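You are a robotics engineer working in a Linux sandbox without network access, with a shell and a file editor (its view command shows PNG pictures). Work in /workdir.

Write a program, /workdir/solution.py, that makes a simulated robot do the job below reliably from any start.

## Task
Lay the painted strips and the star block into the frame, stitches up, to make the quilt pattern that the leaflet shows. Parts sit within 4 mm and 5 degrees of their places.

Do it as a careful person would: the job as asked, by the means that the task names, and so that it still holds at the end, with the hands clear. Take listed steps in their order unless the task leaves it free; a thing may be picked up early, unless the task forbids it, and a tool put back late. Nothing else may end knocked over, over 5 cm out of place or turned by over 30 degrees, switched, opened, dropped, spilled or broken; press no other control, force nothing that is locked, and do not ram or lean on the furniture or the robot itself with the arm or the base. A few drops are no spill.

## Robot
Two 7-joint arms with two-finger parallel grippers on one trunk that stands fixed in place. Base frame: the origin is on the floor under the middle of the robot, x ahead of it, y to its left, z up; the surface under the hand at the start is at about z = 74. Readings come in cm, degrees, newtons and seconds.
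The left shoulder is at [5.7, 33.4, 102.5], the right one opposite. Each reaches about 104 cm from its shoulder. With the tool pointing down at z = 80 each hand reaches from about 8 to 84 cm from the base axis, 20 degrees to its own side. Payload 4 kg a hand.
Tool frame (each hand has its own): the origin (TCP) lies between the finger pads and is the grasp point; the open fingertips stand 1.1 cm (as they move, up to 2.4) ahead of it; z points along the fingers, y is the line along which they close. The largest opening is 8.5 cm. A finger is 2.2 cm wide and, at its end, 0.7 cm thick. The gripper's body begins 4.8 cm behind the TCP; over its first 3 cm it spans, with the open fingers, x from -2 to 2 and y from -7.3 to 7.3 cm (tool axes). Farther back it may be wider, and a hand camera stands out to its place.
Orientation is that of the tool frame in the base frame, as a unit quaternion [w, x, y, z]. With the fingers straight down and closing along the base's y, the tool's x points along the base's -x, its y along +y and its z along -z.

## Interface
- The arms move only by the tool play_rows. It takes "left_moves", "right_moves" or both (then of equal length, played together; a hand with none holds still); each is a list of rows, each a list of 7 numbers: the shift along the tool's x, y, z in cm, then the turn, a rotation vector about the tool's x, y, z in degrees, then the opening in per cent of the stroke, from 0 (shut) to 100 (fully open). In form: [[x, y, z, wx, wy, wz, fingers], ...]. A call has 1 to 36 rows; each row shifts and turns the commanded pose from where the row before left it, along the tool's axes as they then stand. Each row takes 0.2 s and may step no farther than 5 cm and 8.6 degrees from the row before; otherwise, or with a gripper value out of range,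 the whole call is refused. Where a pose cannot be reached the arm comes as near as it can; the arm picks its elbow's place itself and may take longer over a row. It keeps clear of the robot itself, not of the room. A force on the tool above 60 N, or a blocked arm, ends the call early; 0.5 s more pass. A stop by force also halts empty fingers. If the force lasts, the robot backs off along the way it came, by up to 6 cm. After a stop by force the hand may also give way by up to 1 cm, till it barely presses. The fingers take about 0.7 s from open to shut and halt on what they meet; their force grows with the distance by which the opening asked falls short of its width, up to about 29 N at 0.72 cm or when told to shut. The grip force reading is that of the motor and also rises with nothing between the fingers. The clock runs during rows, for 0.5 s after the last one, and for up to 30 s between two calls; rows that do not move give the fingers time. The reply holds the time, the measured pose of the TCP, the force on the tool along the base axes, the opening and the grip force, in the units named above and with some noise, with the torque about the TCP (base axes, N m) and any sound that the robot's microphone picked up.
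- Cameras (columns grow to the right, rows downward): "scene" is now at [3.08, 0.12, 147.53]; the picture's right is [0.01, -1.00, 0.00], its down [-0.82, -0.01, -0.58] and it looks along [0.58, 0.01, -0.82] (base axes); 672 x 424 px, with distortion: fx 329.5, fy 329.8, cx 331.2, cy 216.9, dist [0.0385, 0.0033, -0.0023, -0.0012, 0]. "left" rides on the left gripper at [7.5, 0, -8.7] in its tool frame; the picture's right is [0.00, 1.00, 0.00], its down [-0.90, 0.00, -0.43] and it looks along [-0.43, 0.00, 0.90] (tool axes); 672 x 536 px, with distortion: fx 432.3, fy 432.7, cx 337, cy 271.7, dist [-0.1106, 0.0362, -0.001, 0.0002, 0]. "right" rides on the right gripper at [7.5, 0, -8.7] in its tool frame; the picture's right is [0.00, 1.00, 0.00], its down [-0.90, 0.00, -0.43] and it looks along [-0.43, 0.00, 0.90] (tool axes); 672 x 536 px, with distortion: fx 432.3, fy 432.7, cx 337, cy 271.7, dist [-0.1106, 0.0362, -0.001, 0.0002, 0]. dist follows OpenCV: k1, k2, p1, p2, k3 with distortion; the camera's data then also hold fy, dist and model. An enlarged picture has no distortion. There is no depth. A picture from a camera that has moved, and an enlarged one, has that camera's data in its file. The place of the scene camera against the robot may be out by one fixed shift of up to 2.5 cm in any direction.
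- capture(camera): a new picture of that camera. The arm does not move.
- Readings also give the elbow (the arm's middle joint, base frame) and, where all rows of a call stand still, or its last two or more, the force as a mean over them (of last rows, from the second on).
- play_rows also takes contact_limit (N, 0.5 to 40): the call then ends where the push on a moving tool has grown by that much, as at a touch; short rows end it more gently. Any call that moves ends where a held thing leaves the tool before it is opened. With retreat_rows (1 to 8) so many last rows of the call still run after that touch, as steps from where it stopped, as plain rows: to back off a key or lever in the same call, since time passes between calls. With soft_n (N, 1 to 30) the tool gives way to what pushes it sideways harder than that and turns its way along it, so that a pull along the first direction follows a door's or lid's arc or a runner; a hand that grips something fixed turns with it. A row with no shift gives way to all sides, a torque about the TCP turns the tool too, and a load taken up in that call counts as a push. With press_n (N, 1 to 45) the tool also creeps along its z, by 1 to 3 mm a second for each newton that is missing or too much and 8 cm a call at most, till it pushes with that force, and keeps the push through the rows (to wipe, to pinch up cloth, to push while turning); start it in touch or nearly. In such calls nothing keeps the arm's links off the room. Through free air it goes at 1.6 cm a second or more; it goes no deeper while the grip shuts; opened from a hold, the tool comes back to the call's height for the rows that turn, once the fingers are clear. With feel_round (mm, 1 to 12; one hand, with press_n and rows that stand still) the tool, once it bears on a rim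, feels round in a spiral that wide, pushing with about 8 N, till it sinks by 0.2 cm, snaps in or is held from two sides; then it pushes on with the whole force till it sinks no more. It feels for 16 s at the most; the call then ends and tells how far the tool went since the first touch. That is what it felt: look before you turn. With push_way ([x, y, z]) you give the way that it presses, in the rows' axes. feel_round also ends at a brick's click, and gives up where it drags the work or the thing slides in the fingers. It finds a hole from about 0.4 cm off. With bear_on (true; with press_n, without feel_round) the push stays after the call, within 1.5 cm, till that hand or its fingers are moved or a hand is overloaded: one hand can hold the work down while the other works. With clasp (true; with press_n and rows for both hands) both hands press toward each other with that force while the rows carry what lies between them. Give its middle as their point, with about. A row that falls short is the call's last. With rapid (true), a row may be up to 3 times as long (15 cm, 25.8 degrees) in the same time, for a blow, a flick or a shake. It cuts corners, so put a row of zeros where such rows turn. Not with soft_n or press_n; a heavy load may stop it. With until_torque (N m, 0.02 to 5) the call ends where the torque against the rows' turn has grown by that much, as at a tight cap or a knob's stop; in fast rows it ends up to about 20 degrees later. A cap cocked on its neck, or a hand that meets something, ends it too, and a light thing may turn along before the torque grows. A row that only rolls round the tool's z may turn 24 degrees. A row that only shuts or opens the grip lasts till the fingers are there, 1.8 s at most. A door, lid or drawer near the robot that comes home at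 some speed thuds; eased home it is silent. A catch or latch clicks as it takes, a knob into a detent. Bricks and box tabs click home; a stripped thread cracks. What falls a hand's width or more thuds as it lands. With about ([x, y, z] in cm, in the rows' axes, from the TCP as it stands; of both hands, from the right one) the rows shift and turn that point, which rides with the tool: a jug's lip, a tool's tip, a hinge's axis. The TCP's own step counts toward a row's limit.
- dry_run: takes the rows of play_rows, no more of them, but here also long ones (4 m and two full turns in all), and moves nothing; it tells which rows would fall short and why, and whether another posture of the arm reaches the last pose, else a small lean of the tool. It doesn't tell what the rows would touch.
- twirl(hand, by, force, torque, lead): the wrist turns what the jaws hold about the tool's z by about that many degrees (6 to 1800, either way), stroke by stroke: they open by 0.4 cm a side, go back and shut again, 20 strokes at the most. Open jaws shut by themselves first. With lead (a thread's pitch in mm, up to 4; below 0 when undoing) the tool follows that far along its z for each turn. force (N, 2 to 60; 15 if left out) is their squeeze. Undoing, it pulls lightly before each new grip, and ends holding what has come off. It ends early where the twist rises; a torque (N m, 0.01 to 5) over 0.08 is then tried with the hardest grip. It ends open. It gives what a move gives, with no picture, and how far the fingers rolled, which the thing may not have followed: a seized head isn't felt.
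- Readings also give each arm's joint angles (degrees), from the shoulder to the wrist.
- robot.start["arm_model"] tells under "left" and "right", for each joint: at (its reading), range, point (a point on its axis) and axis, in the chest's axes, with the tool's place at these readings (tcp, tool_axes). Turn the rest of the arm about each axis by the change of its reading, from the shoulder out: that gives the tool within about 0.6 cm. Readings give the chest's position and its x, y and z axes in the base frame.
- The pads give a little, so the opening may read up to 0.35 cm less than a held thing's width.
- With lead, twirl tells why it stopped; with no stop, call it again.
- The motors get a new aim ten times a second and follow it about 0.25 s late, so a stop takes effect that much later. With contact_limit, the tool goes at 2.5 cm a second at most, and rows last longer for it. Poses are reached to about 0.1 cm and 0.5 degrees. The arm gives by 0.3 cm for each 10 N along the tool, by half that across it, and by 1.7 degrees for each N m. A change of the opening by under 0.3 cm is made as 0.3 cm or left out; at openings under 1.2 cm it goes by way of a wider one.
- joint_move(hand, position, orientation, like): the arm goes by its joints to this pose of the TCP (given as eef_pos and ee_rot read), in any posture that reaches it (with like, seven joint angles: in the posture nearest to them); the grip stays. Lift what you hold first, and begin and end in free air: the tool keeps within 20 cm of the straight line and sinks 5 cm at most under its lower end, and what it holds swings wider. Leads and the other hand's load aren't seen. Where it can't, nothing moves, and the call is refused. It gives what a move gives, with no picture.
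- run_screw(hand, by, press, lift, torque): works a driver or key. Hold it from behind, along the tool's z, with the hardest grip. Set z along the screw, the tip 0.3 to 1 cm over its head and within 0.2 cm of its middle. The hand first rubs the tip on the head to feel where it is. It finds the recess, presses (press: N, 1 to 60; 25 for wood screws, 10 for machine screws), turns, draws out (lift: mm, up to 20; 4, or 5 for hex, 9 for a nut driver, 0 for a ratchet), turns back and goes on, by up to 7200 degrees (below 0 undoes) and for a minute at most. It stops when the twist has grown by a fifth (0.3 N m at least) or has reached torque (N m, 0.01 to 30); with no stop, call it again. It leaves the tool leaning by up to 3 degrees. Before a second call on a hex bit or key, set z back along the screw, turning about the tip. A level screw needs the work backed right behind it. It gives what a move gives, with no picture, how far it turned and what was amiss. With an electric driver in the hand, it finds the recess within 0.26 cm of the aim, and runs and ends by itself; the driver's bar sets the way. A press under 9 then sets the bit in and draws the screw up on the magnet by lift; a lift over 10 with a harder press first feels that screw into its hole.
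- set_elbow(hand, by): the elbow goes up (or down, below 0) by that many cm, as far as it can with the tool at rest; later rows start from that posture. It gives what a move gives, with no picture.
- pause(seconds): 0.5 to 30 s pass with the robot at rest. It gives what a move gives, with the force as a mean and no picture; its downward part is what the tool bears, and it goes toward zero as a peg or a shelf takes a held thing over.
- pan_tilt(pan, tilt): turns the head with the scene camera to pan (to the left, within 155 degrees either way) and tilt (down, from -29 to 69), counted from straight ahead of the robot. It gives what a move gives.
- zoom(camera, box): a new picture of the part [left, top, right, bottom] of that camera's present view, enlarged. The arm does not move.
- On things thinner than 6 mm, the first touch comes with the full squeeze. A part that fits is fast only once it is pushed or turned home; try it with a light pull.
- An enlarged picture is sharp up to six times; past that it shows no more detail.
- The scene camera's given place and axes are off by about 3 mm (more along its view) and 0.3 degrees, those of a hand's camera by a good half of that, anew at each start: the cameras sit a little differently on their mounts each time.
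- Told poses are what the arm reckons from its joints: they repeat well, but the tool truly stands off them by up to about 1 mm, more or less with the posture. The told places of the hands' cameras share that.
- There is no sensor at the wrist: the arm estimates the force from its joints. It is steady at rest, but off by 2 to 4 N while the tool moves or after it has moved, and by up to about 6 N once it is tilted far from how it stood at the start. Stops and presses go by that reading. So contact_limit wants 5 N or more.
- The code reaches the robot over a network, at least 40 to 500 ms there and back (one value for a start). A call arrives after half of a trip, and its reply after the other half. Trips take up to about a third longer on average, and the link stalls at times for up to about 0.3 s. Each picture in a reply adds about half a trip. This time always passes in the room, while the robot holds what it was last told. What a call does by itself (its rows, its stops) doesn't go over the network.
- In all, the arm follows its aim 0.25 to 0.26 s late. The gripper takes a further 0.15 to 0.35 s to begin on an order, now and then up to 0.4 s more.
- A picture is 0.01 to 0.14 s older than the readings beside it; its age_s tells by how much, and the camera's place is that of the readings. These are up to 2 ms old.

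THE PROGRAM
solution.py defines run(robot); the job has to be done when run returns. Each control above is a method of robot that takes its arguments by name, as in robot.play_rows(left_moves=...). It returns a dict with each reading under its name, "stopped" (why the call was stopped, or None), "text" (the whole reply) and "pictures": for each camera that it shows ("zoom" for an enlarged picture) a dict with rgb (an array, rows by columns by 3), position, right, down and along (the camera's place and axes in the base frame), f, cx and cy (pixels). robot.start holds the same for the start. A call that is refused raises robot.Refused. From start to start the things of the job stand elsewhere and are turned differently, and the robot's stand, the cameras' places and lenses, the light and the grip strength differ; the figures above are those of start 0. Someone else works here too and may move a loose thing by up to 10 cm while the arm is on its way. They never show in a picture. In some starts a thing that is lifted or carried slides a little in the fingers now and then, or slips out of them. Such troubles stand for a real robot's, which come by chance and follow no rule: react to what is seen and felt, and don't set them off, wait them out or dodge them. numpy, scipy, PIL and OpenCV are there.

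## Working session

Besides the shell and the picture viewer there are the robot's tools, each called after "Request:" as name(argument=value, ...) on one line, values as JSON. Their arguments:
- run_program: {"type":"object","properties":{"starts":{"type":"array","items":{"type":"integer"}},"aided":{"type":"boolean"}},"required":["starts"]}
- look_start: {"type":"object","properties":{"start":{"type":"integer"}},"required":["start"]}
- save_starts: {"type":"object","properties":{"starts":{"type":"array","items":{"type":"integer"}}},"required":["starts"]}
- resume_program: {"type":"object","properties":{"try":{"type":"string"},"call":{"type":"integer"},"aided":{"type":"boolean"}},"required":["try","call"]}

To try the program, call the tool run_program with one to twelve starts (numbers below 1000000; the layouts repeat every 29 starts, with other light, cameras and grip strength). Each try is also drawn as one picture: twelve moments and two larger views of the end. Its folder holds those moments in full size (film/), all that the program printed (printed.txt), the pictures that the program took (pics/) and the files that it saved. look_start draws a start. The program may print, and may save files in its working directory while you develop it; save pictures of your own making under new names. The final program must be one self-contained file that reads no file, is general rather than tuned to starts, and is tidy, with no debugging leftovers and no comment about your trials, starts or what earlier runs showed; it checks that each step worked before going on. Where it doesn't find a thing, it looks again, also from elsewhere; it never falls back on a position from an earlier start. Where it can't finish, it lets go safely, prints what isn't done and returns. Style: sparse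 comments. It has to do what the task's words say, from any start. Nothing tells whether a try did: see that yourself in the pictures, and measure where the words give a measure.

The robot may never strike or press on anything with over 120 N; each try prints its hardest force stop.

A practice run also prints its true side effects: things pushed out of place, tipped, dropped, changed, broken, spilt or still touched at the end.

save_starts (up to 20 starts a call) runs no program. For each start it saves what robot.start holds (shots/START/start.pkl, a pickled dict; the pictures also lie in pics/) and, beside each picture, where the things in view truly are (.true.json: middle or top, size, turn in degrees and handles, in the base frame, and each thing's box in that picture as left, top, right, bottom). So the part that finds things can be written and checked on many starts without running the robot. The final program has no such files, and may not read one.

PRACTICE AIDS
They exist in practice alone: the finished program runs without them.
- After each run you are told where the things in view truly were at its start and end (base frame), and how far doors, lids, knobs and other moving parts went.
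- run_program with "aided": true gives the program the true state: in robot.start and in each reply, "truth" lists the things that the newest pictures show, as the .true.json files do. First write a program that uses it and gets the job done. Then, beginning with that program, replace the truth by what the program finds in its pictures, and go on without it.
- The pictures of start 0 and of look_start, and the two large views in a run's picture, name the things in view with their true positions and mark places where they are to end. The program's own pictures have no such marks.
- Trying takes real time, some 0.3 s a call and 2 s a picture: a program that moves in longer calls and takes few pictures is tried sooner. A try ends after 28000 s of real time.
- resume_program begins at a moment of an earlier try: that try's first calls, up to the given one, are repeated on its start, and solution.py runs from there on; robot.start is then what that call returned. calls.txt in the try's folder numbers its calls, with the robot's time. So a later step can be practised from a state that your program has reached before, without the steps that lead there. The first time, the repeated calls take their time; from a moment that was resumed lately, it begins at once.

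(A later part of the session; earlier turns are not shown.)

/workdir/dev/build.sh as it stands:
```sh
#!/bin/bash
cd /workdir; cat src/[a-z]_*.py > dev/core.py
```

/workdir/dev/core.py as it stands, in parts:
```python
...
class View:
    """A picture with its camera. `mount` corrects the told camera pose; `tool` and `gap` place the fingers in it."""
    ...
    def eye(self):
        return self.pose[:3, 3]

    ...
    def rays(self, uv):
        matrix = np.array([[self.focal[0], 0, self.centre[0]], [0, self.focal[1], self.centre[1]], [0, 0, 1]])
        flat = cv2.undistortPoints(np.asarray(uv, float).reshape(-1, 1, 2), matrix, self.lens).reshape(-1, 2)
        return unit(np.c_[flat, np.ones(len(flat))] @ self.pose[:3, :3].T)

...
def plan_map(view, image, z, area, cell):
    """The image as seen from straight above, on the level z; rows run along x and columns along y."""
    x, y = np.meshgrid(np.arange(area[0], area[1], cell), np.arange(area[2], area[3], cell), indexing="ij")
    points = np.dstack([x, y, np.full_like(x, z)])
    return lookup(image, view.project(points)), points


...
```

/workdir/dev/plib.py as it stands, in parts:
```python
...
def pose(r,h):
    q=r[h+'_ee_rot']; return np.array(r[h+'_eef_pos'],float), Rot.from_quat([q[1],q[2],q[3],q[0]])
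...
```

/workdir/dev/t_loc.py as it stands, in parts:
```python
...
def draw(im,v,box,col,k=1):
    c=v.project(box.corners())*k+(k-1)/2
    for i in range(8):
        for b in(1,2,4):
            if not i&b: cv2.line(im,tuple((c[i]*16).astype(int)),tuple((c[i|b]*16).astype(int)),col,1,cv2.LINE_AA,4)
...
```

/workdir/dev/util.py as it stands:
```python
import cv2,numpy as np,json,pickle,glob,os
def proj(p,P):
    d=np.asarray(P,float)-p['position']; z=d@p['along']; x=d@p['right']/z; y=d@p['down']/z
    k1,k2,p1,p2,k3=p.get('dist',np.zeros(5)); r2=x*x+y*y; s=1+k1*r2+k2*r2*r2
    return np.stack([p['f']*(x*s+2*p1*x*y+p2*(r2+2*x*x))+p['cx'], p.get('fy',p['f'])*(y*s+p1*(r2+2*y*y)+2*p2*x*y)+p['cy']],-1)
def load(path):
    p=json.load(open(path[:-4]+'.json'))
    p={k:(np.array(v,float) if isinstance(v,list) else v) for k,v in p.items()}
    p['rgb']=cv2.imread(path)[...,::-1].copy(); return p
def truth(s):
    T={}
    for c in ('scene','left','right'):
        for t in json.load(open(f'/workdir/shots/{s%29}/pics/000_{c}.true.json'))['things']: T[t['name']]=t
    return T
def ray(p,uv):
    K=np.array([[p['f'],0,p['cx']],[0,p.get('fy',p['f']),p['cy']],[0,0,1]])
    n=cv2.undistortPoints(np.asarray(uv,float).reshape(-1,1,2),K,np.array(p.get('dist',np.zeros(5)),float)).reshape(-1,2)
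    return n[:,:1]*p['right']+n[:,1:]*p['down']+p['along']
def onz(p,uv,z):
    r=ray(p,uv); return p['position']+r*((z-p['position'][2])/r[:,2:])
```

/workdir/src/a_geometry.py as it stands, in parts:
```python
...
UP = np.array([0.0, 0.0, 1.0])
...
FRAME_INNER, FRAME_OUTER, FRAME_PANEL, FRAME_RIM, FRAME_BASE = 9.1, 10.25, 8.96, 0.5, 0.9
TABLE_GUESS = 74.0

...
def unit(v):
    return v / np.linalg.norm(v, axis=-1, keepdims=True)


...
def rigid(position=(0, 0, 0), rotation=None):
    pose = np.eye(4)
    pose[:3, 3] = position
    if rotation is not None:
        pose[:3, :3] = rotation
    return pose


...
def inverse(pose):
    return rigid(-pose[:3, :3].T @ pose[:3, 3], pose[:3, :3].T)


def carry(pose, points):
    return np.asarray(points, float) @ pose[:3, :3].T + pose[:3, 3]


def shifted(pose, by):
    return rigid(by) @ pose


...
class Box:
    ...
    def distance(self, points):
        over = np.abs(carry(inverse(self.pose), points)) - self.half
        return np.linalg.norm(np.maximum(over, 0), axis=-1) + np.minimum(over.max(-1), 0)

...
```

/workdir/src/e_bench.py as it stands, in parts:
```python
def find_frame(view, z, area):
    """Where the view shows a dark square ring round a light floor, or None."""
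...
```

Request:
run_program(starts=[0,1,7,18,24,21,12,5])

```text
start 0: the program ran to its end; ended at 108 s after 53 calls; force stops 0; side effects: none; picture: runs/007_start0/film.png
truly, at the start (base frame, cm): short white strip middle [35.7, 15.6, 75.7], turned -58.0 degrees; long white strip middle [74.2, 0.5, 76.6], turned 33.0 degrees; short brown strip middle [77.4, 25.2, 76.6], turned 8.0 degrees; short orange strip middle [55.8, -16.5, 76.2], turned 124.0 degrees; long brown strip middle [56.4, 23.6, 76.6], turned -82.0 degrees; long orange strip middle [77.6, -30.8, 76.2], turned 171.0 degrees; short teal strip middle [74.5, 15.0, 76.2], turned 34.0 degrees; short cream strip middle [44.3, -35.8, 75.7], turned 160.0 degrees; long teal strip middle [55.2, -34.2, 76.2], turned -90.0 degrees; long cream strip middle [60.8, 32.5, 75.9], turned -90.0 degrees; short green strip middle [66.4, -33.3, 75.9], turned -90.0 degrees; short yellow strip middle [44.0, 18.0, 74.9], turned -88.0 degrees; long green strip middle [36.9, -21.0, 75.0], turned -52.0 degrees; long yellow strip middle [67.5, 33.9, 75.5], turned -117.0 degrees; short blue strip middle [60.3, -36.2, 75.5], turned 98.0 degrees; long blue strip middle [40.2, 32.7, 74.6], turned 87.0 degrees
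truly, at the end (base frame, cm): short white strip middle [35.7, 15.6, 75.7], turned -58.0 degrees; long white strip middle [74.2, 0.5, 76.6], turned 33.0 degrees; short brown strip middle [77.4, 25.2, 76.6], turned 8.0 degrees; short orange strip middle [55.8, -16.5, 76.2], turned 124.0 degrees; long brown strip middle [56.4, 23.6, 76.6], turned -82.0 degrees; long orange strip middle [77.6, -30.8, 76.2], turned 171.0 degrees; short teal strip middle [74.5, 15.0, 76.2], turned 34.0 degrees; short cream strip middle [44.3, -35.8, 75.7], turned 160.0 degrees; long teal strip middle [55.2, -34.2, 76.2], turned -90.0 degrees; long cream strip middle [60.8, 32.5, 75.9], turned -90.0 degrees; short green strip middle [66.4, -33.3, 75.9], turned -90.0 degrees; short yellow strip middle [44.0, 18.0, 74.9], turned -88.0 degrees; long green strip middle [36.9, -21.0, 75.0], turned -52.0 degrees; long yellow strip middle [67.5, 33.9, 75.5], turned -117.0 degrees; short blue strip middle [60.3, -36.2, 75.5], turned 98.0 degrees; long blue strip middle [40.2, 32.7, 74.6], turned 87.0 degrees
[59.2 -0.9 75.8] 0.0
stopped in row 21 (left hand): the force on the tool changed by as much as was asked; the commanded pose now lies on the row's line, as far along as the tool got 75.83955534753763 [ 0.1 -0.5  1.4] 2.05
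left [58.1  -0.39 75.84] -0.0 [-0.16  0.15  0.02 -0.02 -0.02 -0.  ]
[-0.  -0.1  0.1 -0.1 -0.2 -0.1]
[-0.  -0.   0.  -0.1  0.  -0.1]
[ 0.   0.1  0.  -0.1  0.1 -0. ]
[-0.  -0.   0.   0.1  0.  -0. ]
[-0.  -0.   0.1  0.1  0.  -0. ]
[-0. -0. -0.  0.  0. -0.]
stopped in row 21 (right hand): the force on the tool changed by as much as was asked; the commanded pose now lies on the row's line, as far along as the tool got 75.83955534753763 [-1.8 -1.   0.3] 2.05
right [58.2  -0.43 75.84] -0.04 [-0.01  0.02  0.03 -0.   -0.   -0.  ]
[-0.  -0.1 -0.1  0.1 -0.   0.1]
[ 0.1  0.  -0.   0.  -0.   0.1]
[-0.1 -0.  -0.   0.   0.   0.2]
[-0.1 -0.1  0.1 -0.3 -0.1 -0.1]
[-0.   0.1  0.  -0.2  0.1 -0.1]
[ 0.   0.   0.2  0.   0.2 -0.1]

start 1: the program ran to its end; ended at 115 s after 53 calls; force stops 0; side effects: none; picture: runs/007_start1/film.png
truly, at the start (base frame, cm): short white strip middle [42.7, 30.4, 74.9], turned -57.0 degrees; long white strip middle [72.9, 6.3, 76.6], turned 18.0 degrees; short brown strip middle [74.8, 40.2, 76.6], turned 54.0 degrees; short orange strip middle [42.5, -20.1, 74.9], turned 58.0 degrees; long brown strip middle [48.0, 41.7, 76.6], turned 17.0 degrees; long orange strip middle [74.0, -31.8, 76.2], turned 52.0 degrees; short teal strip middle [76.3, 24.2, 76.2], turned -79.0 degrees; short cream strip middle [32.4, -25.4, 75.0], turned 174.0 degrees; long teal strip middle [39.3, -9.5, 75.3], turned -104.0 degrees; long cream strip middle [60.8, 37.5, 75.9], turned -90.0 degrees; short green strip middle [66.4, -28.3, 75.9], turned -90.0 degrees; short yellow strip middle [55.2, 36.6, 75.5], turned -90.0 degrees; long green strip middle [49.0, -34.3, 75.9], turned 5.0 degrees; long yellow strip middle [66.4, 35.7, 75.5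], turned -90.0 degrees; short blue strip middle [61.1, -22.6, 75.5], turned -93.0 degrees; long blue strip middle [39.7, 16.1, 74.6], turned -117.0 degrees
truly, at the end (base frame, cm): short white strip middle [42.7, 30.4, 74.9], turned -57.0 degrees; long white strip middle [72.9, 6.3, 76.6], turned 18.0 degrees; short brown strip middle [74.8, 40.2, 76.6], turned 54.0 degrees; short orange strip middle [42.5, -20.1, 74.9], turned 58.0 degrees; long brown strip middle [48.0, 41.7, 76.6], turned 17.0 degrees; long orange strip middle [74.0, -31.8, 76.2], turned 52.0 degrees; short teal strip middle [76.3, 24.2, 76.2], turned -79.0 degrees; short cream strip middle [32.4, -25.4, 75.0], turned 174.0 degrees; long teal strip middle [39.3, -9.5, 75.3], turned -104.0 degrees; long cream strip middle [60.8, 37.5, 75.9], turned -90.0 degrees; short green strip middle [66.4, -28.3, 75.9], turned -90.0 degrees; short yellow strip middle [55.2, 36.6, 75.5], turned -90.0 degrees; long green strip middle [49.0, -34.3, 75.9], turned 5.0 degrees; long yellow strip middle [66.4, 35.7, 75.5], turned -90.0 degrees; short blue strip middle [61.1, -22.6, 75.5], turned -93.0 degrees; long blue strip middle [39.7, 16.1, 74.6], turned -117.0 degrees
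[58.6  4.8 75.8] 0.0
stopped in row 19 (left hand): the force on the tool changed by as much as was asked; the commanded pose now lies on the row's line, as far along as the tool got 75.81955534753763 [0.2 0.5 2. ] 2.05
left [58.02  4.55 75.82] -0.1 [ 0.05  0.1   0.24 -0.02  0.01  0.  ]
[-0.  -0.1  0.  -0.1 -0.  -0. ]
[ 0.  -0.   0.1 -0.1  0.  -0. ]
[-0.   0.  -0.   0.1 -0.2 -0.1]
[ 0.   0.  -0.   0.3  0.3 -0.1]
[-0.1 -0.1 -0.1 -0.4  0.   0.2]
[-0.1  0.   0.   0.1 -0.1 -0. ]
stopped in row 20 (right hand): the force on the tool changed by as much as was asked; the commanded pose now lies on the row's line, as far along as the tool got 75.79955534753763 [ 0.8 -0.7  1.9] 2.05
right [58.1   4.64 75.8 ] 0.1 [ 0.18  0.14 -0.19 -0.02  0.02  0.  ]
[ 0.  -0.1 -0.1 -0.1  0.   0.1]
[0.1 0.  0.1 0.2 0.  0. ]
[-0.  -0.   0.   0.1 -0.1 -0.1]
[-0.1  0.1  0.1  0.  -0.1 -0.1]
[ 0.  -0.  -0.   0.1  0.2 -0.1]
[-0.1 -0.1 -0.1 -0.3 -0.2  0.1]

start 7: the program ran to its end; ended at 112 s after 53 calls; force stops 0; side effects: none; picture: runs/007_start7/film.png
truly, at the start (base frame, cm): short white strip middle [42.6, 19.3, 75.7], turned 124.0 degrees; long white strip middle [59.4, -26.0, 76.6], turned 6.0 degrees; short brown strip middle [73.0, 5.2, 76.6], turned -143.0 degrees; short orange strip middle [34.6, -32.0, 75.3], turned 7.0 degrees; long brown strip middle [43.0, 11.8, 74.9], turned 79.0 degrees; long orange strip middle [66.4, -24.1, 76.2], turned -90.0 degrees; short teal strip middle [71.5, 12.5, 76.2], turned -163.0 degrees; short cream strip middle [41.0, -21.8, 75.5], turned 8.0 degrees; long teal strip middle [48.0, -44.9, 76.2], turned 156.0 degrees; long cream strip middle [73.9, 30.4, 75.9], turned 137.0 degrees; short green strip middle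 [66.4, -38.3, 75.9], turned -90.0 degrees; short yellow strip middle [55.2, 26.6, 75.5], turned -90.0 degrees; long green strip middle [41.1, -6.9, 75.0], turned -103.0 degrees; long yellow strip middle [61.1, 29.6, 75.5], turned 101.0 degrees; short blue strip middle [73.3, -37.2, 75.5], turned 83.0 degrees; long blue strip middle [49.6, 24.8, 75.5], turned -90.0 degrees
truly, at the end (base frame, cm): short white strip middle [42.6, 19.3, 75.7], turned 124.0 degrees; long white strip middle [59.4, -26.0, 76.6], turned 6.0 degrees; short brown strip middle [73.0, 5.2, 76.6], turned -143.0 degrees; short orange strip middle [34.6, -32.0, 75.3], turned 7.0 degrees; long brown strip middle [43.0, 11.8, 74.9], turned 79.0 degrees; long orange strip middle [66.4, -24.1, 76.2], turned -90.0 degrees; short teal strip middle [71.5, 12.5, 76.2], turned -163.0 degrees; short cream strip middle [41.0, -21.8, 75.5], turned 8.0 degrees; long teal strip middle [48.0, -44.9, 76.2], turned 156.0 degrees; long cream strip middle [73.9, 30.4, 75.9], turned 137.0 degrees; short green strip middle [66.4, -38.3, 75.9], turned -90.0 degrees; short yellow strip middle [55.2, 26.6, 75.5], turned -90.0 degrees; long green strip middle [41.1, -6.9, 75.0], turned -103.0 degrees; long yellow strip middle [61.1, 29.6, 75.5], turned 101.0 degrees; short blue strip middle [73.3, -37.2, 75.5], turned 83.0 degrees; long blue strip middle [49.6, 24.8, 75.5], turned -90.0 degrees
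[59.2 -6.3 75.8] 0.0
stopped in row 20 (left hand): the force on the tool changed by as much as was asked; the commanded pose now lies on the row's line, as far along as the tool got 75.73955534753763 [-0.7  0.5  1.5] 2.05
left [58.12 -5.44 75.74] 0.01 [-0.02 -0.11 -0.13  0.02 -0.   -0.  ]
[ 0.1  0.1  0.1  0.  -0.2  0. ]
[-0.1  0.  -0.   0.  -0.2  0. ]
[ 0.1 -0.   0.  -0.   0.3 -0. ]
[-0.1 -0.   0.  -0.   0.2 -0. ]
[ 0.1 -0.  -0.1  0.  -0.2  0. ]
[ 0.   0.  -0.   0.  -0.2 -0. ]
stopped in row 20 (right hand): the force on the tool changed by as much as was asked; the commanded pose now lies on the row's line, as far along as the tool got 75.81743942446046 [ 0.5  1.  -0.1] 2.0
right [58.12 -5.38 75.82] 0.0 [ 0.15  0.34 -0.03 -0.05  0.02  0.  ]
[ 0.1 -0.1  0.1  0.1 -0.2 -0.4]
[ 0.1 -0.1 -0.  -0.1 -0.1 -0. ]
[-0.1 -0.   0.  -0.2  0.1  0. ]
[ 0.   0.1 -0.1 -0.1  0.1  0. ]
[ 0.   0.   0.   0.1  0.  -0.3]
[-0.1 -0.   0.   0.1  0.   0. ]

start 18: the program ran to its end; ended at 114 s after 53 calls; force stops 0; side effects: none; picture: runs/007_start18/film.png
truly, at the start (base frame, cm): short white strip middle [51.6, 1.4, 75.7], turned 103.0 degrees; long white strip middle [84.6, -12.8, 76.6], turned 71.0 degrees; short brown strip middle [76.7, 38.5, 76.6], turned 2.0 degrees; short orange strip middle [52.7, -26.5, 75.8], turned 157.0 degrees; long brown strip middle [52.4, 6.5, 75.7], turned 9.0 degrees; long orange strip middle [81.4, -33.0, 76.2], turned -65.0 degrees; short teal strip middle [70.8, 18.3, 76.2], turned -90.0 degrees; short cream strip middle [55.1, -14.5, 75.8], turned 176.0 degrees; long teal strip middle [66.9, -41.3, 76.2], turned -98.0 degrees; long cream strip middle [70.8, 32.5, 75.9], turned -90.0 degrees; short green strip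 middle [76.4, -33.3, 75.9], turned -90.0 degrees; short yellow strip middle [63.6, 18.5, 75.5], turned -86.0 degrees; long green strip middle [59.6, -32.4, 75.9], turned -90.0 degrees; long yellow strip middle [83.8, 30.1, 75.5], turned -152.0 degrees; short blue strip middle [70.8, -31.5, 75.5], turned -90.0 degrees; long blue strip middle [54.1, 30.7, 75.2], turned 111.0 degrees
truly, at the end (base frame, cm): short white strip middle [51.6, 1.4, 75.7], turned 103.0 degrees; long white strip middle [84.6, -12.8, 76.6], turned 71.0 degrees; short brown strip middle [76.7, 38.5, 76.6], turned 2.0 degrees; short orange strip middle [52.7, -26.5, 75.8], turned 157.0 degrees; long brown strip middle [52.4, 6.5, 75.7], turned 9.0 degrees; long orange strip middle [81.4, -33.0, 76.2], turned -65.0 degrees; short teal strip middle [70.8, 18.3, 76.2], turned -90.0 degrees; short cream strip middle [55.1, -14.5, 75.8], turned 176.0 degrees; long teal strip middle [66.9, -41.3, 76.2], turned -98.0 degrees; long cream strip middle [70.8, 32.5, 75.9], turned -90.0 degrees; short green strip middle [76.4, -33.3, 75.9], turned -90.0 degrees; short yellow strip middle [63.6, 18.5, 75.5], turned -86.0 degrees; long green strip middle [59.6, -32.4, 75.9], turned -90.0 degrees; long yellow strip middle [83.8, 30.1, 75.5], turned -152.0 degrees; short blue strip middle [70.8, -31.5, 75.5], turned -90.0 degrees; long blue strip middle [54.1, 30.7, 75.2], turned 111.0 degrees
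[69.4 -0.3 75.8] 0.0
stopped in row 20 (left hand): the force on the tool changed by as much as was asked; the commanded pose now lies on the row's line, as far along as the tool got 75.78542749324333 [0.5 1.1 1.9] 1.95
left [68.08 -0.4  75.79] -0.04 [ 0.   -0.05  0.18  0.   -0.   -0.  ]
[-0.1 -0.   0.  -0.2  0.4 -0.3]
[ 0.1 -0.1  0.  -0.1 -0.1 -0.3]
[-0.1 -0.  -0.  -0.  -0.2  0.2]
[ 0.   0.   0.  -0.   0.2  0.2]
[-0.1 -0.   0.  -0.  -0.   0.1]
[ 0.   0.  -0.1 -0.  -0.1  0.1]
stopped in row 20 (right hand): the force on the tool changed by as much as was asked; the commanded pose now lies on the row's line, as far along as the tool got 75.84955534753763 [-0.5  0.4  2.6] 2.05
right [68.15 -0.39 75.85] -0.01 [ 0.06 -0.05 -0.04  0.01  0.01  0.  ]
[ 0.   0.1  0.  -0.2 -0.1  0. ]
[-0.1 -0.1  0.1  0.1 -0.1  0.2]
[-0.   0.  -0.   0.1 -0.1  0.1]
[-0.  -0.  -0.  -0.1  0.3 -0.3]
[-0.   0.  -0.1  0.  -0.2  0.3]
[ 0.1 -0.   0.   0.1 -0.1 -0.2]

start 24: the program ran to its end; ended at 120 s after 53 calls; force stops 0; side effects: none; picture: runs/007_start24/film.png
truly, at the start (base frame, cm): short white strip middle [48.2, 25.0, 74.9], turned 159.0 degrees; long white strip middle [77.7, -15.4, 76.6], turned 79.0 degrees; short brown strip middle [74.4, 19.4, 76.6], turned -180.0 degrees; short orange strip middle [48.1, -7.2, 75.3], turned -94.0 degrees; long brown strip middle [60.2, 12.4, 76.6], turned -90.0 degrees; long orange strip middle [78.5, -41.1, 76.2], turned -85.0 degrees; short teal strip middle [67.5, 9.5, 76.2], turned 145.0 degrees; short cream strip middle [62.2, -23.3, 75.9], turned 136.0 degrees; long teal strip middle [47.4, -38.0, 75.8], turned 38.0 degrees; long cream strip middle [67.0, 25.3, 75.9], turned -78.0 degrees; short green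 strip middle [67.6, -47.0, 75.8], turned -86.0 degrees; short yellow strip middle [60.2, 26.6, 75.5], turned -90.0 degrees; long green strip middle [49.4, -24.6, 75.7], turned 53.0 degrees; long yellow strip middle [78.6, 30.1, 75.5], turned -31.0 degrees; short blue strip middle [82.2, -18.4, 75.5], turned 89.0 degrees; long blue strip middle [49.2, 13.5, 75.3], turned 130.0 degrees
truly, at the end (base frame, cm): short white strip middle [48.2, 25.0, 74.9], turned 159.0 degrees; long white strip middle [77.7, -15.4, 76.6], turned 79.0 degrees; short brown strip middle [74.4, 19.4, 76.6], turned -180.0 degrees; short orange strip middle [48.1, -7.2, 75.3], turned -94.0 degrees; long brown strip middle [60.2, 12.4, 76.6], turned -90.0 degrees; long orange strip middle [78.5, -41.1, 76.2], turned -85.0 degrees; short teal strip middle [67.5, 9.5, 76.2], turned 145.0 degrees; short cream strip middle [62.2, -23.3, 75.9], turned 136.0 degrees; long teal strip middle [47.4, -38.0, 75.8], turned 38.0 degrees; long cream strip middle [67.0, 25.3, 75.9], turned -78.0 degrees; short green strip middle [67.6, -47.0, 75.8], turned -86.0 degrees; short yellow strip middle [60.2, 26.6, 75.5], turned -90.0 degrees; long green strip middle [49.4, -24.6, 75.7], turned 53.0 degrees; long yellow strip middle [78.6, 30.1, 75.5], turned -31.0 degrees; short blue strip middle [82.2, -18.4, 75.5], turned 89.0 degrees; long blue strip middle [49.2, 13.5, 75.3], turned 130.0 degrees
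[64.3 -4.8 75.8] 0.0
stopped in row 19 (left hand): the force on the tool changed by as much as was asked; the commanded pose now lies on the row's line, as far along as the tool got 75.80912383773797 [-0.5 -0.8  0.5] 2.04
left [63.09 -5.38 75.81] 0.1 [-0.09 -0.17  0.28  0.02 -0.01 -0.  ]
[ 0.   0.1  0.  -0.  -0.4  0. ]
[ 0.  -0.1 -0.   0.1  0.1  0.1]
[-0.1  0.   0.1  0.1  0.1  0.1]
[ 0.1  0.1 -0.   0.1  0.1  0. ]
[-0.  -0.   0.   0.1  0.1  0. ]
[-0.1  0.   0.1 -0.2  0.  -0. ]
stopped in row 20 (right hand): the force on the tool changed by as much as was asked; the commanded pose now lies on the row's line, as far along as the tool got 75.80702872270848 [-0.5  1.2  2.5] 1.99
right [63.04 -5.46 75.81] -0.03 [-0.04  0.14 -0.19 -0.02 -0.   -0.  ]
[-0.   0.1 -0.1 -0.2  0.1 -0.2]
[-0.1 -0.1  0.1 -0.2  0.1  0.2]
[-0.   0.  -0.   0.4 -0.1  0. ]
[-0.   0.   0.1 -0.1 -0.2 -0.1]
[-0.   0.   0.1 -0.1  0.  -0.1]
[-0.1  0.   0.  -0.   0.  -0. ]

start 21: the program ran to its end; ended at 121 s after 53 calls; force stops 0; side effects: none; picture: runs/007_start21/film.png
truly, at the start (base frame, cm): short white strip middle [37.5, 7.6, 75.7], turned -74.0 degrees; long white strip middle [67.0, -34.5, 76.6], turned 149.0 degrees; short brown strip middle [74.5, 21.0, 76.6], turned 130.0 degrees; short orange strip middle [39.6, -18.3, 75.3], turned 121.0 degrees; long brown strip middle [54.2, 14.1, 76.6], turned 66.0 degrees; long orange strip middle [72.5, -44.1, 76.2], turned 75.0 degrees; short teal strip middle [71.4, 31.3, 76.2], turned 113.0 degrees; short cream strip middle [55.7, -24.0, 75.9], turned -111.0 degrees; long teal strip middle [55.2, -39.2, 76.2], turned -90.0 degrees; long cream strip middle [61.1, 25.7, 75.9], turned -111.0 degrees; short green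 strip middle [71.4, -26.6, 75.9], turned -170.0 degrees; short yellow strip middle [34.0, 24.1, 74.6], turned 47.0 degrees; long green strip middle [43.2, -37.3, 74.9], turned 77.0 degrees; long yellow strip middle [67.9, 14.8, 75.5], turned -96.0 degrees; short blue strip middle [60.8, -36.5, 75.5], turned -90.0 degrees; long blue strip middle [50.1, 30.5, 75.5], turned -85.0 degrees
truly, at the end (base frame, cm): short white strip middle [37.5, 7.6, 75.7], turned -74.0 degrees; long white strip middle [67.0, -34.5, 76.6], turned 149.0 degrees; short brown strip middle [74.5, 21.0, 76.6], turned 130.0 degrees; short orange strip middle [39.6, -18.3, 75.3], turned 121.0 degrees; long brown strip middle [54.2, 14.1, 76.6], turned 66.0 degrees; long orange strip middle [72.5, -44.1, 76.2], turned 75.0 degrees; short teal strip middle [71.4, 31.3, 76.2], turned 113.0 degrees; short cream strip middle [55.7, -24.0, 75.9], turned -111.0 degrees; long teal strip middle [55.2, -39.2, 76.2], turned -90.0 degrees; long cream strip middle [61.1, 25.7, 75.9], turned -111.0 degrees; short green strip middle [71.4, -26.6, 75.9], turned -170.0 degrees; short yellow strip middle [34.0, 24.1, 74.6], turned 47.0 degrees; long green strip middle [43.2, -37.3, 74.9], turned 77.0 degrees; long yellow strip middle [67.9, 14.8, 75.5], turned -96.0 degrees; short blue strip middle [60.8, -36.5, 75.5], turned -90.0 degrees; long blue strip middle [50.1, 30.5, 75.5], turned -85.0 degrees
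[58.9 -5.7 75.8] 0.0
stopped in row 20 (left hand): the force on the tool changed by as much as was asked; the commanded pose now lies on the row's line, as far along as the tool got 75.75912383773797 [-0.1 -1.3  2.4] 2.04
left [58.11 -5.34 75.76] 0.03 [ 0.05  0.1  -0.03 -0.01  0.01  0.  ]
[-0.   0.   0.1  0.3 -0.5  0.1]
[ 0.   0.   0.  -0.3 -0.   0. ]
[-0.  -0.   0.1 -0.2  0.2  0. ]
[-0.  -0.   0.2  0.1 -0.   0. ]
[ 0.1  0.  -0.   0.1  0.   0. ]
[-0.1 -0.  -0.  -0.1  0.  -0. ]
stopped in row 20 (right hand): the force on the tool changed by as much as was asked; the commanded pose now lies on the row's line, as far along as the tool got 75.80912383773797 [1.  0.  1.7] 2.04
right [58.08 -5.44 75.81] 0.03 [ 0.02  0.13  0.17 -0.02  0.    0.  ]
[-0.  -0.1 -0.1 -0.1 -0.3 -0.1]
[-0.1  0.1  0.1 -0.1  0.2 -0.2]
[ 0.1 -0.   0.   0.2  0.   0. ]
[ 0.  -0.  -0.   0.2 -0.   0. ]
[ 0.  -0.1  0.1 -0.4 -0.2  0.4]
[ 0.  -0.   0.  -0.   0.1 -0.2]

start 12: the program ran to its end; ended at 115 s after 53 calls; force stops 0; side effects: none; picture: runs/007_start12/film.png
truly, at the start (base frame, cm): short white strip middle [57.5, 29.1, 76.6], turned 170.0 degrees; long white strip middle [65.8, -17.3, 76.6], turned -90.0 degrees; short brown strip middle [72.0, 20.4, 76.6], turned 22.0 degrees; short orange strip middle [53.9, -22.4, 76.2], turned -178.0 degrees; long brown strip middle [44.7, 7.2, 75.7], turned -57.0 degrees; long orange strip middle [71.4, -19.1, 76.2], turned -90.0 degrees; short teal strip middle [70.4, 31.4, 76.2], turned -17.0 degrees; short cream strip middle [48.5, -35.2, 74.9], turned 86.0 degrees; long teal strip middle [44.8, -22.7, 75.3], turned -124.0 degrees; long cream strip middle [81.0, 27.5, 75.9], turned -107.0 degrees; short green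 strip middle [79.5, -34.8, 75.9], turned -167.0 degrees; short yellow strip middle [48.0, 19.2, 75.2], turned 60.0 degrees; long green strip middle [58.7, -39.0, 75.9], turned 55.0 degrees; long yellow strip middle [73.5, 38.3, 75.5], turned -6.0 degrees; short blue strip middle [65.8, -31.5, 75.5], turned -90.0 degrees; long blue strip middle [53.6, 35.1, 75.5], turned -165.0 degrees
truly, at the end (base frame, cm): short white strip middle [57.5, 29.1, 76.6], turned 170.0 degrees; long white strip middle [65.8, -17.3, 76.6], turned -90.0 degrees; short brown strip middle [72.0, 20.4, 76.6], turned 22.0 degrees; short orange strip middle [53.9, -22.4, 76.2], turned -178.0 degrees; long brown strip middle [44.7, 7.2, 75.7], turned -57.0 degrees; long orange strip middle [71.4, -19.1, 76.2], turned -90.0 degrees; short teal strip middle [70.4, 31.4, 76.2], turned -17.0 degrees; short cream strip middle [48.5, -35.2, 74.9], turned 86.0 degrees; long teal strip middle [44.8, -22.7, 75.3], turned -124.0 degrees; long cream strip middle [81.0, 27.5, 75.9], turned -106.0 degrees; short green strip middle [79.5, -34.8, 75.9], turned -167.0 degrees; short yellow strip middle [48.0, 19.2, 75.2], turned 60.0 degrees; long green strip middle [58.7, -39.0, 75.9], turned 55.0 degrees; long yellow strip middle [73.5, 38.3, 75.5], turned -6.0 degrees; short blue strip middle [65.8, -31.5, 75.5], turned -90.0 degrees; long blue strip middle [53.6, 35.1, 75.5], turned -165.0 degrees
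[ 6.46000000e+01 -4.26325641e-13  7.58000000e+01] 0.0
stopped in row 20 (left hand): the force on the tool changed by as much as was asked; the commanded pose now lies on the row's line, as far along as the tool got 75.79912383773798 [ 0.6 -0.3  1.7] 2.04
left [62.99 -0.42 75.8 ] -0.25 [ 0.01  0.03  0.21 -0.01  0.    0.  ]
[-0.1  0.1  0.1  0.2 -0.4 -0. ]
[0.1 0.  0.1 0.  0.1 0.1]
[-0.  -0.   0.  -0.  -0.2  0.1]
[ 0.   0.  -0.1  0.  -0.2  0.1]
[-0.1 -0.   0.1 -0.3  0.2 -0.2]
[ 0.   0.  -0.   0.1  0.2  0. ]
stopped in row 19 (right hand): the force on the tool changed by as much as was asked; the commanded pose now lies on the row's line, as far along as the tool got 75.85582156585342 [-0.5  0.5  2.4] 1.96
right [63.07 -0.39 75.86] 0.09 [ 0.    0.03  0.17 -0.01  0.    0.  ]
[ 0.   0.1  0.1  0.3 -0.2  0.1]
[ 0.1 -0.1 -0.1 -0.2 -0.1 -0.2]
[ 0.  -0.   0.   0.1 -0.1  0. ]
[ 0.  -0.1  0.1  0.1 -0.1 -0. ]
[-0.   0.   0.1  0.1  0.3  0.1]
[-0.   0.  -0.2 -0.1 -0.   0.1]

start 5: the program ran to its end; ended at 105 s after 53 calls; force stops 0; side effects: none; picture: runs/007_start5/film.png
truly, at the start (base frame, cm): short white strip middle [61.3, 24.6, 76.6], turned 75.0 degrees; long white strip middle [82.9, -29.5, 76.6], turned -122.0 degrees; short brown strip middle [80.0, 2.2, 76.6], turned -104.0 degrees; short orange strip middle [56.4, -18.0, 76.2], turned 28.0 degrees; long brown strip middle [58.2, 15.9, 76.6], turned 118.0 degrees; long orange strip middle [77.7, -25.7, 76.2], turned -96.0 degrees; short teal strip middle [65.8, 21.5, 76.2], turned 91.0 degrees; short cream strip middle [43.1, -8.3, 75.0], turned 60.0 degrees; long teal strip middle [40.3, -29.4, 75.3], turned 118.0 degrees; long cream strip middle [76.4, 30.2, 75.9], turned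 -75.0 degrees; short green strip middle [74.8, -42.5, 75.8], turned -70.0 degrees; short yellow strip middle [43.5, 20.9, 74.6], turned 98.0 degrees; long green strip middle [47.7, -37.9, 75.6], turned -171.0 degrees; long yellow strip middle [71.4, 30.7, 75.5], turned -90.0 degrees; short blue strip middle [67.0, -38.5, 75.5], turned -85.0 degrees; long blue strip middle [62.6, 36.4, 75.5], turned 128.0 degrees
truly, at the end (base frame, cm): short white strip middle [61.3, 24.6, 76.6], turned 75.0 degrees; long white strip middle [82.9, -29.5, 76.6], turned -122.0 degrees; short brown strip middle [80.0, 2.2, 76.6], turned -104.0 degrees; short orange strip middle [56.4, -18.0, 76.2], turned 28.0 degrees; long brown strip middle [58.2, 15.9, 76.6], turned 118.0 degrees; long orange strip middle [77.7, -25.7, 76.2], turned -96.0 degrees; short teal strip middle [65.8, 21.5, 76.2], turned 91.0 degrees; short cream strip middle [43.1, -8.3, 75.0], turned 60.0 degrees; long teal strip middle [40.3, -29.4, 75.3], turned 118.0 degrees; long cream strip middle [76.4, 30.2, 75.9], turned -75.0 degrees; short green strip middle [74.8, -42.5, 75.8], turned -70.0 degrees; short yellow strip middle [43.5, 20.9, 74.6], turned 98.0 degrees; long green strip middle [47.7, -37.9, 75.6], turned -171.0 degrees; long yellow strip middle [71.4, 30.7, 75.5], turned -90.0 degrees; short blue strip middle [67.0, -38.5, 75.5], turned -85.0 degrees; long blue strip middle [62.6, 36.4, 75.5], turned 128.0 degrees
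[64.3 -0.3 75.8] 0.0
stopped in row 20 (left hand): the force on the tool changed by as much as was asked; the commanded pose now lies on the row's line, as far along as the tool got 75.78912383773798 [1.  1.7 0.3] 2.04
left [63.15 -0.36 75.79] 0.04 [-0.13  0.01  0.2  -0.   -0.02 -0.  ]
[ 0.1  0.1  0.   0.3 -0.   0.2]
[-0.1 -0.1  0.1 -0.2 -0.   0. ]
[-0.   0.1 -0.  -0.1  0.   0. ]
[ 0.1  0.  -0.   0.  -0.1 -0. ]
[ 0.  -0.   0.   0.  -0.1 -0.1]
[ 0.   0.1 -0.  -0.  -0.1 -0. ]
stopped in row 20 (right hand): the force on the tool changed by as much as was asked; the commanded pose now lies on the row's line, as far along as the tool got 75.81785428586684 [-0.5  1.1  0.9] 2.01
right [63.17 -0.36 75.82] 0.21 [-0.03  0.07 -0.16 -0.01 -0.   -0.  ]
[ 0.1  0.1  0.1  0.1 -0.2  0. ]
[-0.2  0.  -0.   0.1  0.3 -0. ]
[ 0.1 -0.1 -0.1  0.  -0.1 -0.1]
[ 0.1 -0.   0.2 -0.3 -0.1  0.4]
[ 0.   0.1 -0.  -0.   0.1 -0. ]
[ 0.1 -0.  -0.  -0.1  0.1 -0. ]
```

```bash
cd /workdir; ls runs/007_start0 | head; cat > dev/sv.py <<'E'
from util import *
import core as C
def loadsv(s,run='007'):
    o=pickle.load(open(f'/workdir/runs/{run}_start{s}/survey.pkl','rb'))
    V={'cal':[],'sur':[]}
    for tag,h,p,tool,gap in o['log']: V[tag].append(C.View(p,o[h][2],o[h][1],tool,gap))
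    return o,V
def mont(ims,n,size=None,path='/tmp/a.png'):
    ims=[(cv2.resize(i,size,interpolation=cv2.INTER_AREA) if size else i).astype('u1') for i in ims]
    while len(ims)%n: ims.append(ims[0]*0)
    cv2.imwrite(path,np.vstack([np.hstack(ims[i:i+n]) for i in range(0,len(ims),n)]))
E
cd dev; python3 -c "
from sv import *
o,V=loadsv(24)
mont([v.rgb[...,::-1] for v in V['cal']+V['sur']],5,(400,319))"
```

```text
calls.txt
film
film.png
pics
printed.txt
solution.py
survey.pkl
```

View /tmp/a.png

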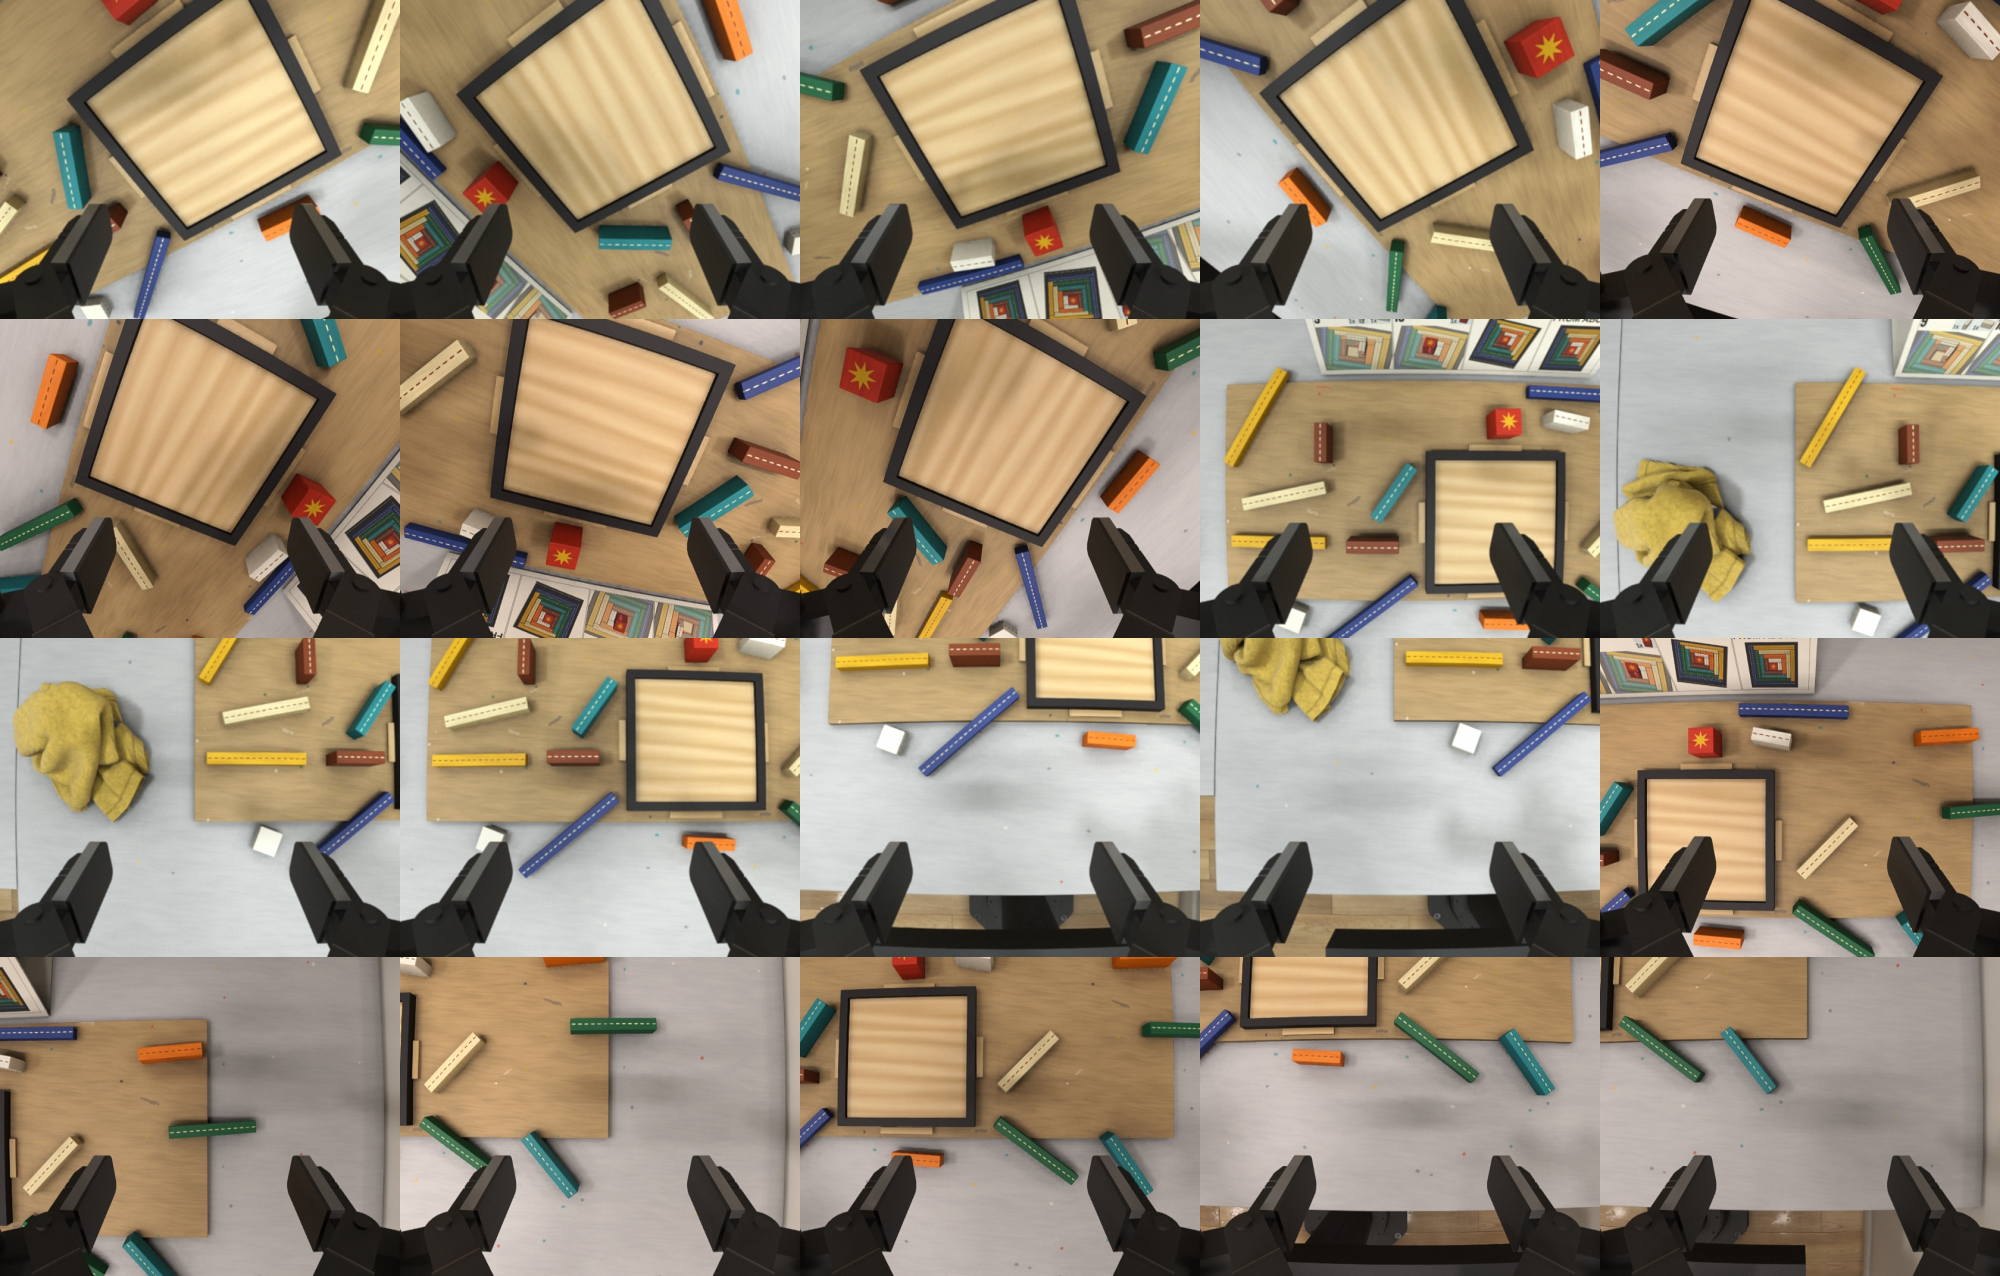

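```bash
cd /workdir; cat >> src/e_bench.py <<'E'


def find_board(views, frame):
    """The board: the wooden rectangle round the frame."""
    cell, z, (x, y) = 0.25, frame[2, 3] - FRAME_BASE, frame[:2, 3]
    total = 0
    for view in views:
        wood = (view.tint[..., 1] < -0.17) * view.free
        layers, points = plan_map(view, np.dstack([wood, view.free]), z, (x - 35, x + 35, y - 60, y + 60), cell)
        total = total + layers
    wood = total[..., 0] / (total[..., 1] + 1e-3) > 0.5
    local = carry(inverse(frame), points)[..., :2]
    bounds = np.array([[-FRAME_OUTER, FRAME_OUTER]] * 2)
    for axis, end in itertools.product((0, 1, 0), (0, 1)):
        across, outward = local[..., 1 - axis], local[..., axis] * (2 * end - 1)
        band = (across > bounds[1 - axis, 0]) & (across < bounds[1 - axis, 1]) & (outward > FRAME_OUTER)
        order = np.argsort(outward[band])
        bounds[axis, end] = outward[band][order][np.cumsum(wood[band][order] - 0.6).argmax()] * (2 * end - 1)
    return Box((*np.diff(bounds)[:, 0], BOARD), frame @ rigid((*bounds.mean(1), -FRAME_BASE - BOARD / 2)))


def matched_points(views):
    """Points in the room, from features that two views share."""
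    sift, features, found = cv2.SIFT_create(900), [], [np.zeros((0, 3))]
    for view in views:
        keys, words = sift.detectAndCompute(view.rgb.mean(2).astype(np.uint8), view.free.astype(np.uint8))
        if len(keys) > 2:
            features.append((view.eye, view.rays([key.pt for key in keys]), words))
    for (eye_a, rays_a, words_a), (eye_b, rays_b, words_b) in itertools.combinations(features, 2):
        pairs = [(m.queryIdx, m.trainIdx) for m, n in cv2.BFMatcher().knnMatch(words_a, words_b, 2) if m.distance < 0.8 * n.distance]
        a, b = (rays[np.array(pairs, int).reshape(-1, 2)[:, k]] for k, rays in enumerate((rays_a, rays_b)))
        normal = np.cross(a, b)
        square = (normal ** 2).sum(1) + 1e-9
        range_a, range_b = ((np.cross(eye_b - eye_a, ray) * normal).sum(1) / square for ray in (b, a))
        on_a, on_b = eye_a + a * range_a[:, None], eye_b + b * range_b[:, None]
        good = (square > 0.03) & (range_a > 5) & (range_b > 5) & (np.linalg.norm(on_a - on_b, axis=1) < 0.3)
        found.append((on_a + on_b)[good] / 2)
    return np.vstack(found)


def find_leaflet(views, board, rng):
    """A box for the upright printed sheet and what lies behind it, or None."""
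    points = matched_points(views)
    points = points[(points[:, 2] > board.pose[2, 3] + 1) & (board.distance(points) < 45)]
    best = points[:0]
    for _ in range(600 * (len(points) > 20)):
        a, b, c = points[rng.choice(len(points), 3, replace=False)]
        normal = unit(np.cross(b - a, c - a) + 1e-9)
        near = points[np.abs((points - a) @ normal) < 0.35]
        if abs(normal[2]) < 0.6 and len(near) > len(best):
            best = near
    if len(best) < 20:
        return None
    middle = best.mean(0)
    normal = np.linalg.svd(best - middle, full_matrices=False)[2][2]
    normal *= np.sign(normal @ (middle - board.pose[:3, 3]))
    side = unit(np.cross(UP, normal))
    face = rigid(middle, np.stack([normal, side, np.cross(normal, side)], 1))
    local = carry(inverse(face), best)
    crowded = local[(np.linalg.norm(local[:, None] - local, axis=2) < 4).sum(1) > 4]
    low, high = np.r_[0, crowded.min(0)[1:] - (3, 8)], np.r_[12, crowded.max(0)[1:] + (3, 4)]
    return Box(high - low, face @ rigid((low + high) / 2))
E
sed -i 's/^TABLE_GUESS = 74.0/BOARD, TABLE_GUESS = 0.9, 74.0/' src/a_geometry.py; dev/build.sh; cd dev; cat > t_fix.py <<'E'
from sv import *
from t_loc import draw
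import time
ims=[]
for s in (0,1,7,18,24,21,12,5):
    o,V=loadsv(s); fr=o['right'][0]; t=time.time()
    b=C.find_board(V['sur'],fr); t1=time.time()
    l=C.find_leaflet(V['sur']+V['cal'],b,np.random.default_rng(0))
    print(s,(b.pose[:3,3]-fr[:3,3]).round(1),b.half.round(1),l.pose[:3,3].round(1),l.pose[:3,0].round(2),l.half.round(1),round(t1-t,1),round(time.time()-t1,1))
    sv=C.View(o['scene'],np.zeros(2),np.eye(4)); f=C.find_frame(sv,75.8,(25,95,-45,45)); sv.pose=C.shifted(sv.pose,fr[:3,3]-f[:3,3])
    im=o['scene']['rgb'][...,::-1].copy(); draw(im,sv,b,(0,255,0)); draw(im,sv,l,(255,0,255)); ims.append(im[:300,100:580])
mont(ims,4)
E
python3 t_fix.py
```

```text
0 [ 4.4  0.  -1.4] [16.4 40.8  0.4] [86.6 -3.7 73.7] [ 0.86 -0.   -0.5 ] [ 6.  20.7  9.5] 0.2 1.6
1 [ 4.4 -0.  -1.4] [16.4 40.8  0.4] [86.3  4.3 73.9] [ 0.87  0.01 -0.49] [ 6.  20.6  9.6] 0.1 1.6
7 [ 4.5 -0.  -1.3] [16.3 40.8  0.4] [86.6 -4.5 74.1] [ 0.87  0.   -0.49] [ 6.  22.1  9.8] 0.1 1.4
18 [ 4.4 -0.  -1.3] [16.4 40.8  0.4] [96.5  0.6 74.2] [ 0.87  0.   -0.49] [ 6.  22.   9.8] 0.1 1.5
24 [ 4.4  0.  -1.4] [16.4 40.8  0.4] [91.7 -0.7 73.7] [ 0.86  0.   -0.5 ] [ 6.  20.6  9.6] 0.1 1.7
21 [ 4.5 -0.  -1.4] [16.3 40.8  0.4] [86.4 -4.5 73.7] [ 0.86  0.   -0.5 ] [ 6.  21.7  9.5] 0.1 1.5
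12 [ 4.4 -0.  -1.4] [16.4 40.8  0.4] [91.4 -0.8 73.9] [ 0.87  0.   -0.49] [ 6.  20.7  9.5] 0.1 1.4
5 [ 4.4 -0.  -1.3] [16.5 40.8  0.4] [91.4  0.6 73.9] [ 0.87  0.   -0.5 ] [ 6.  22.1  9.7] 0.1 1.4
```

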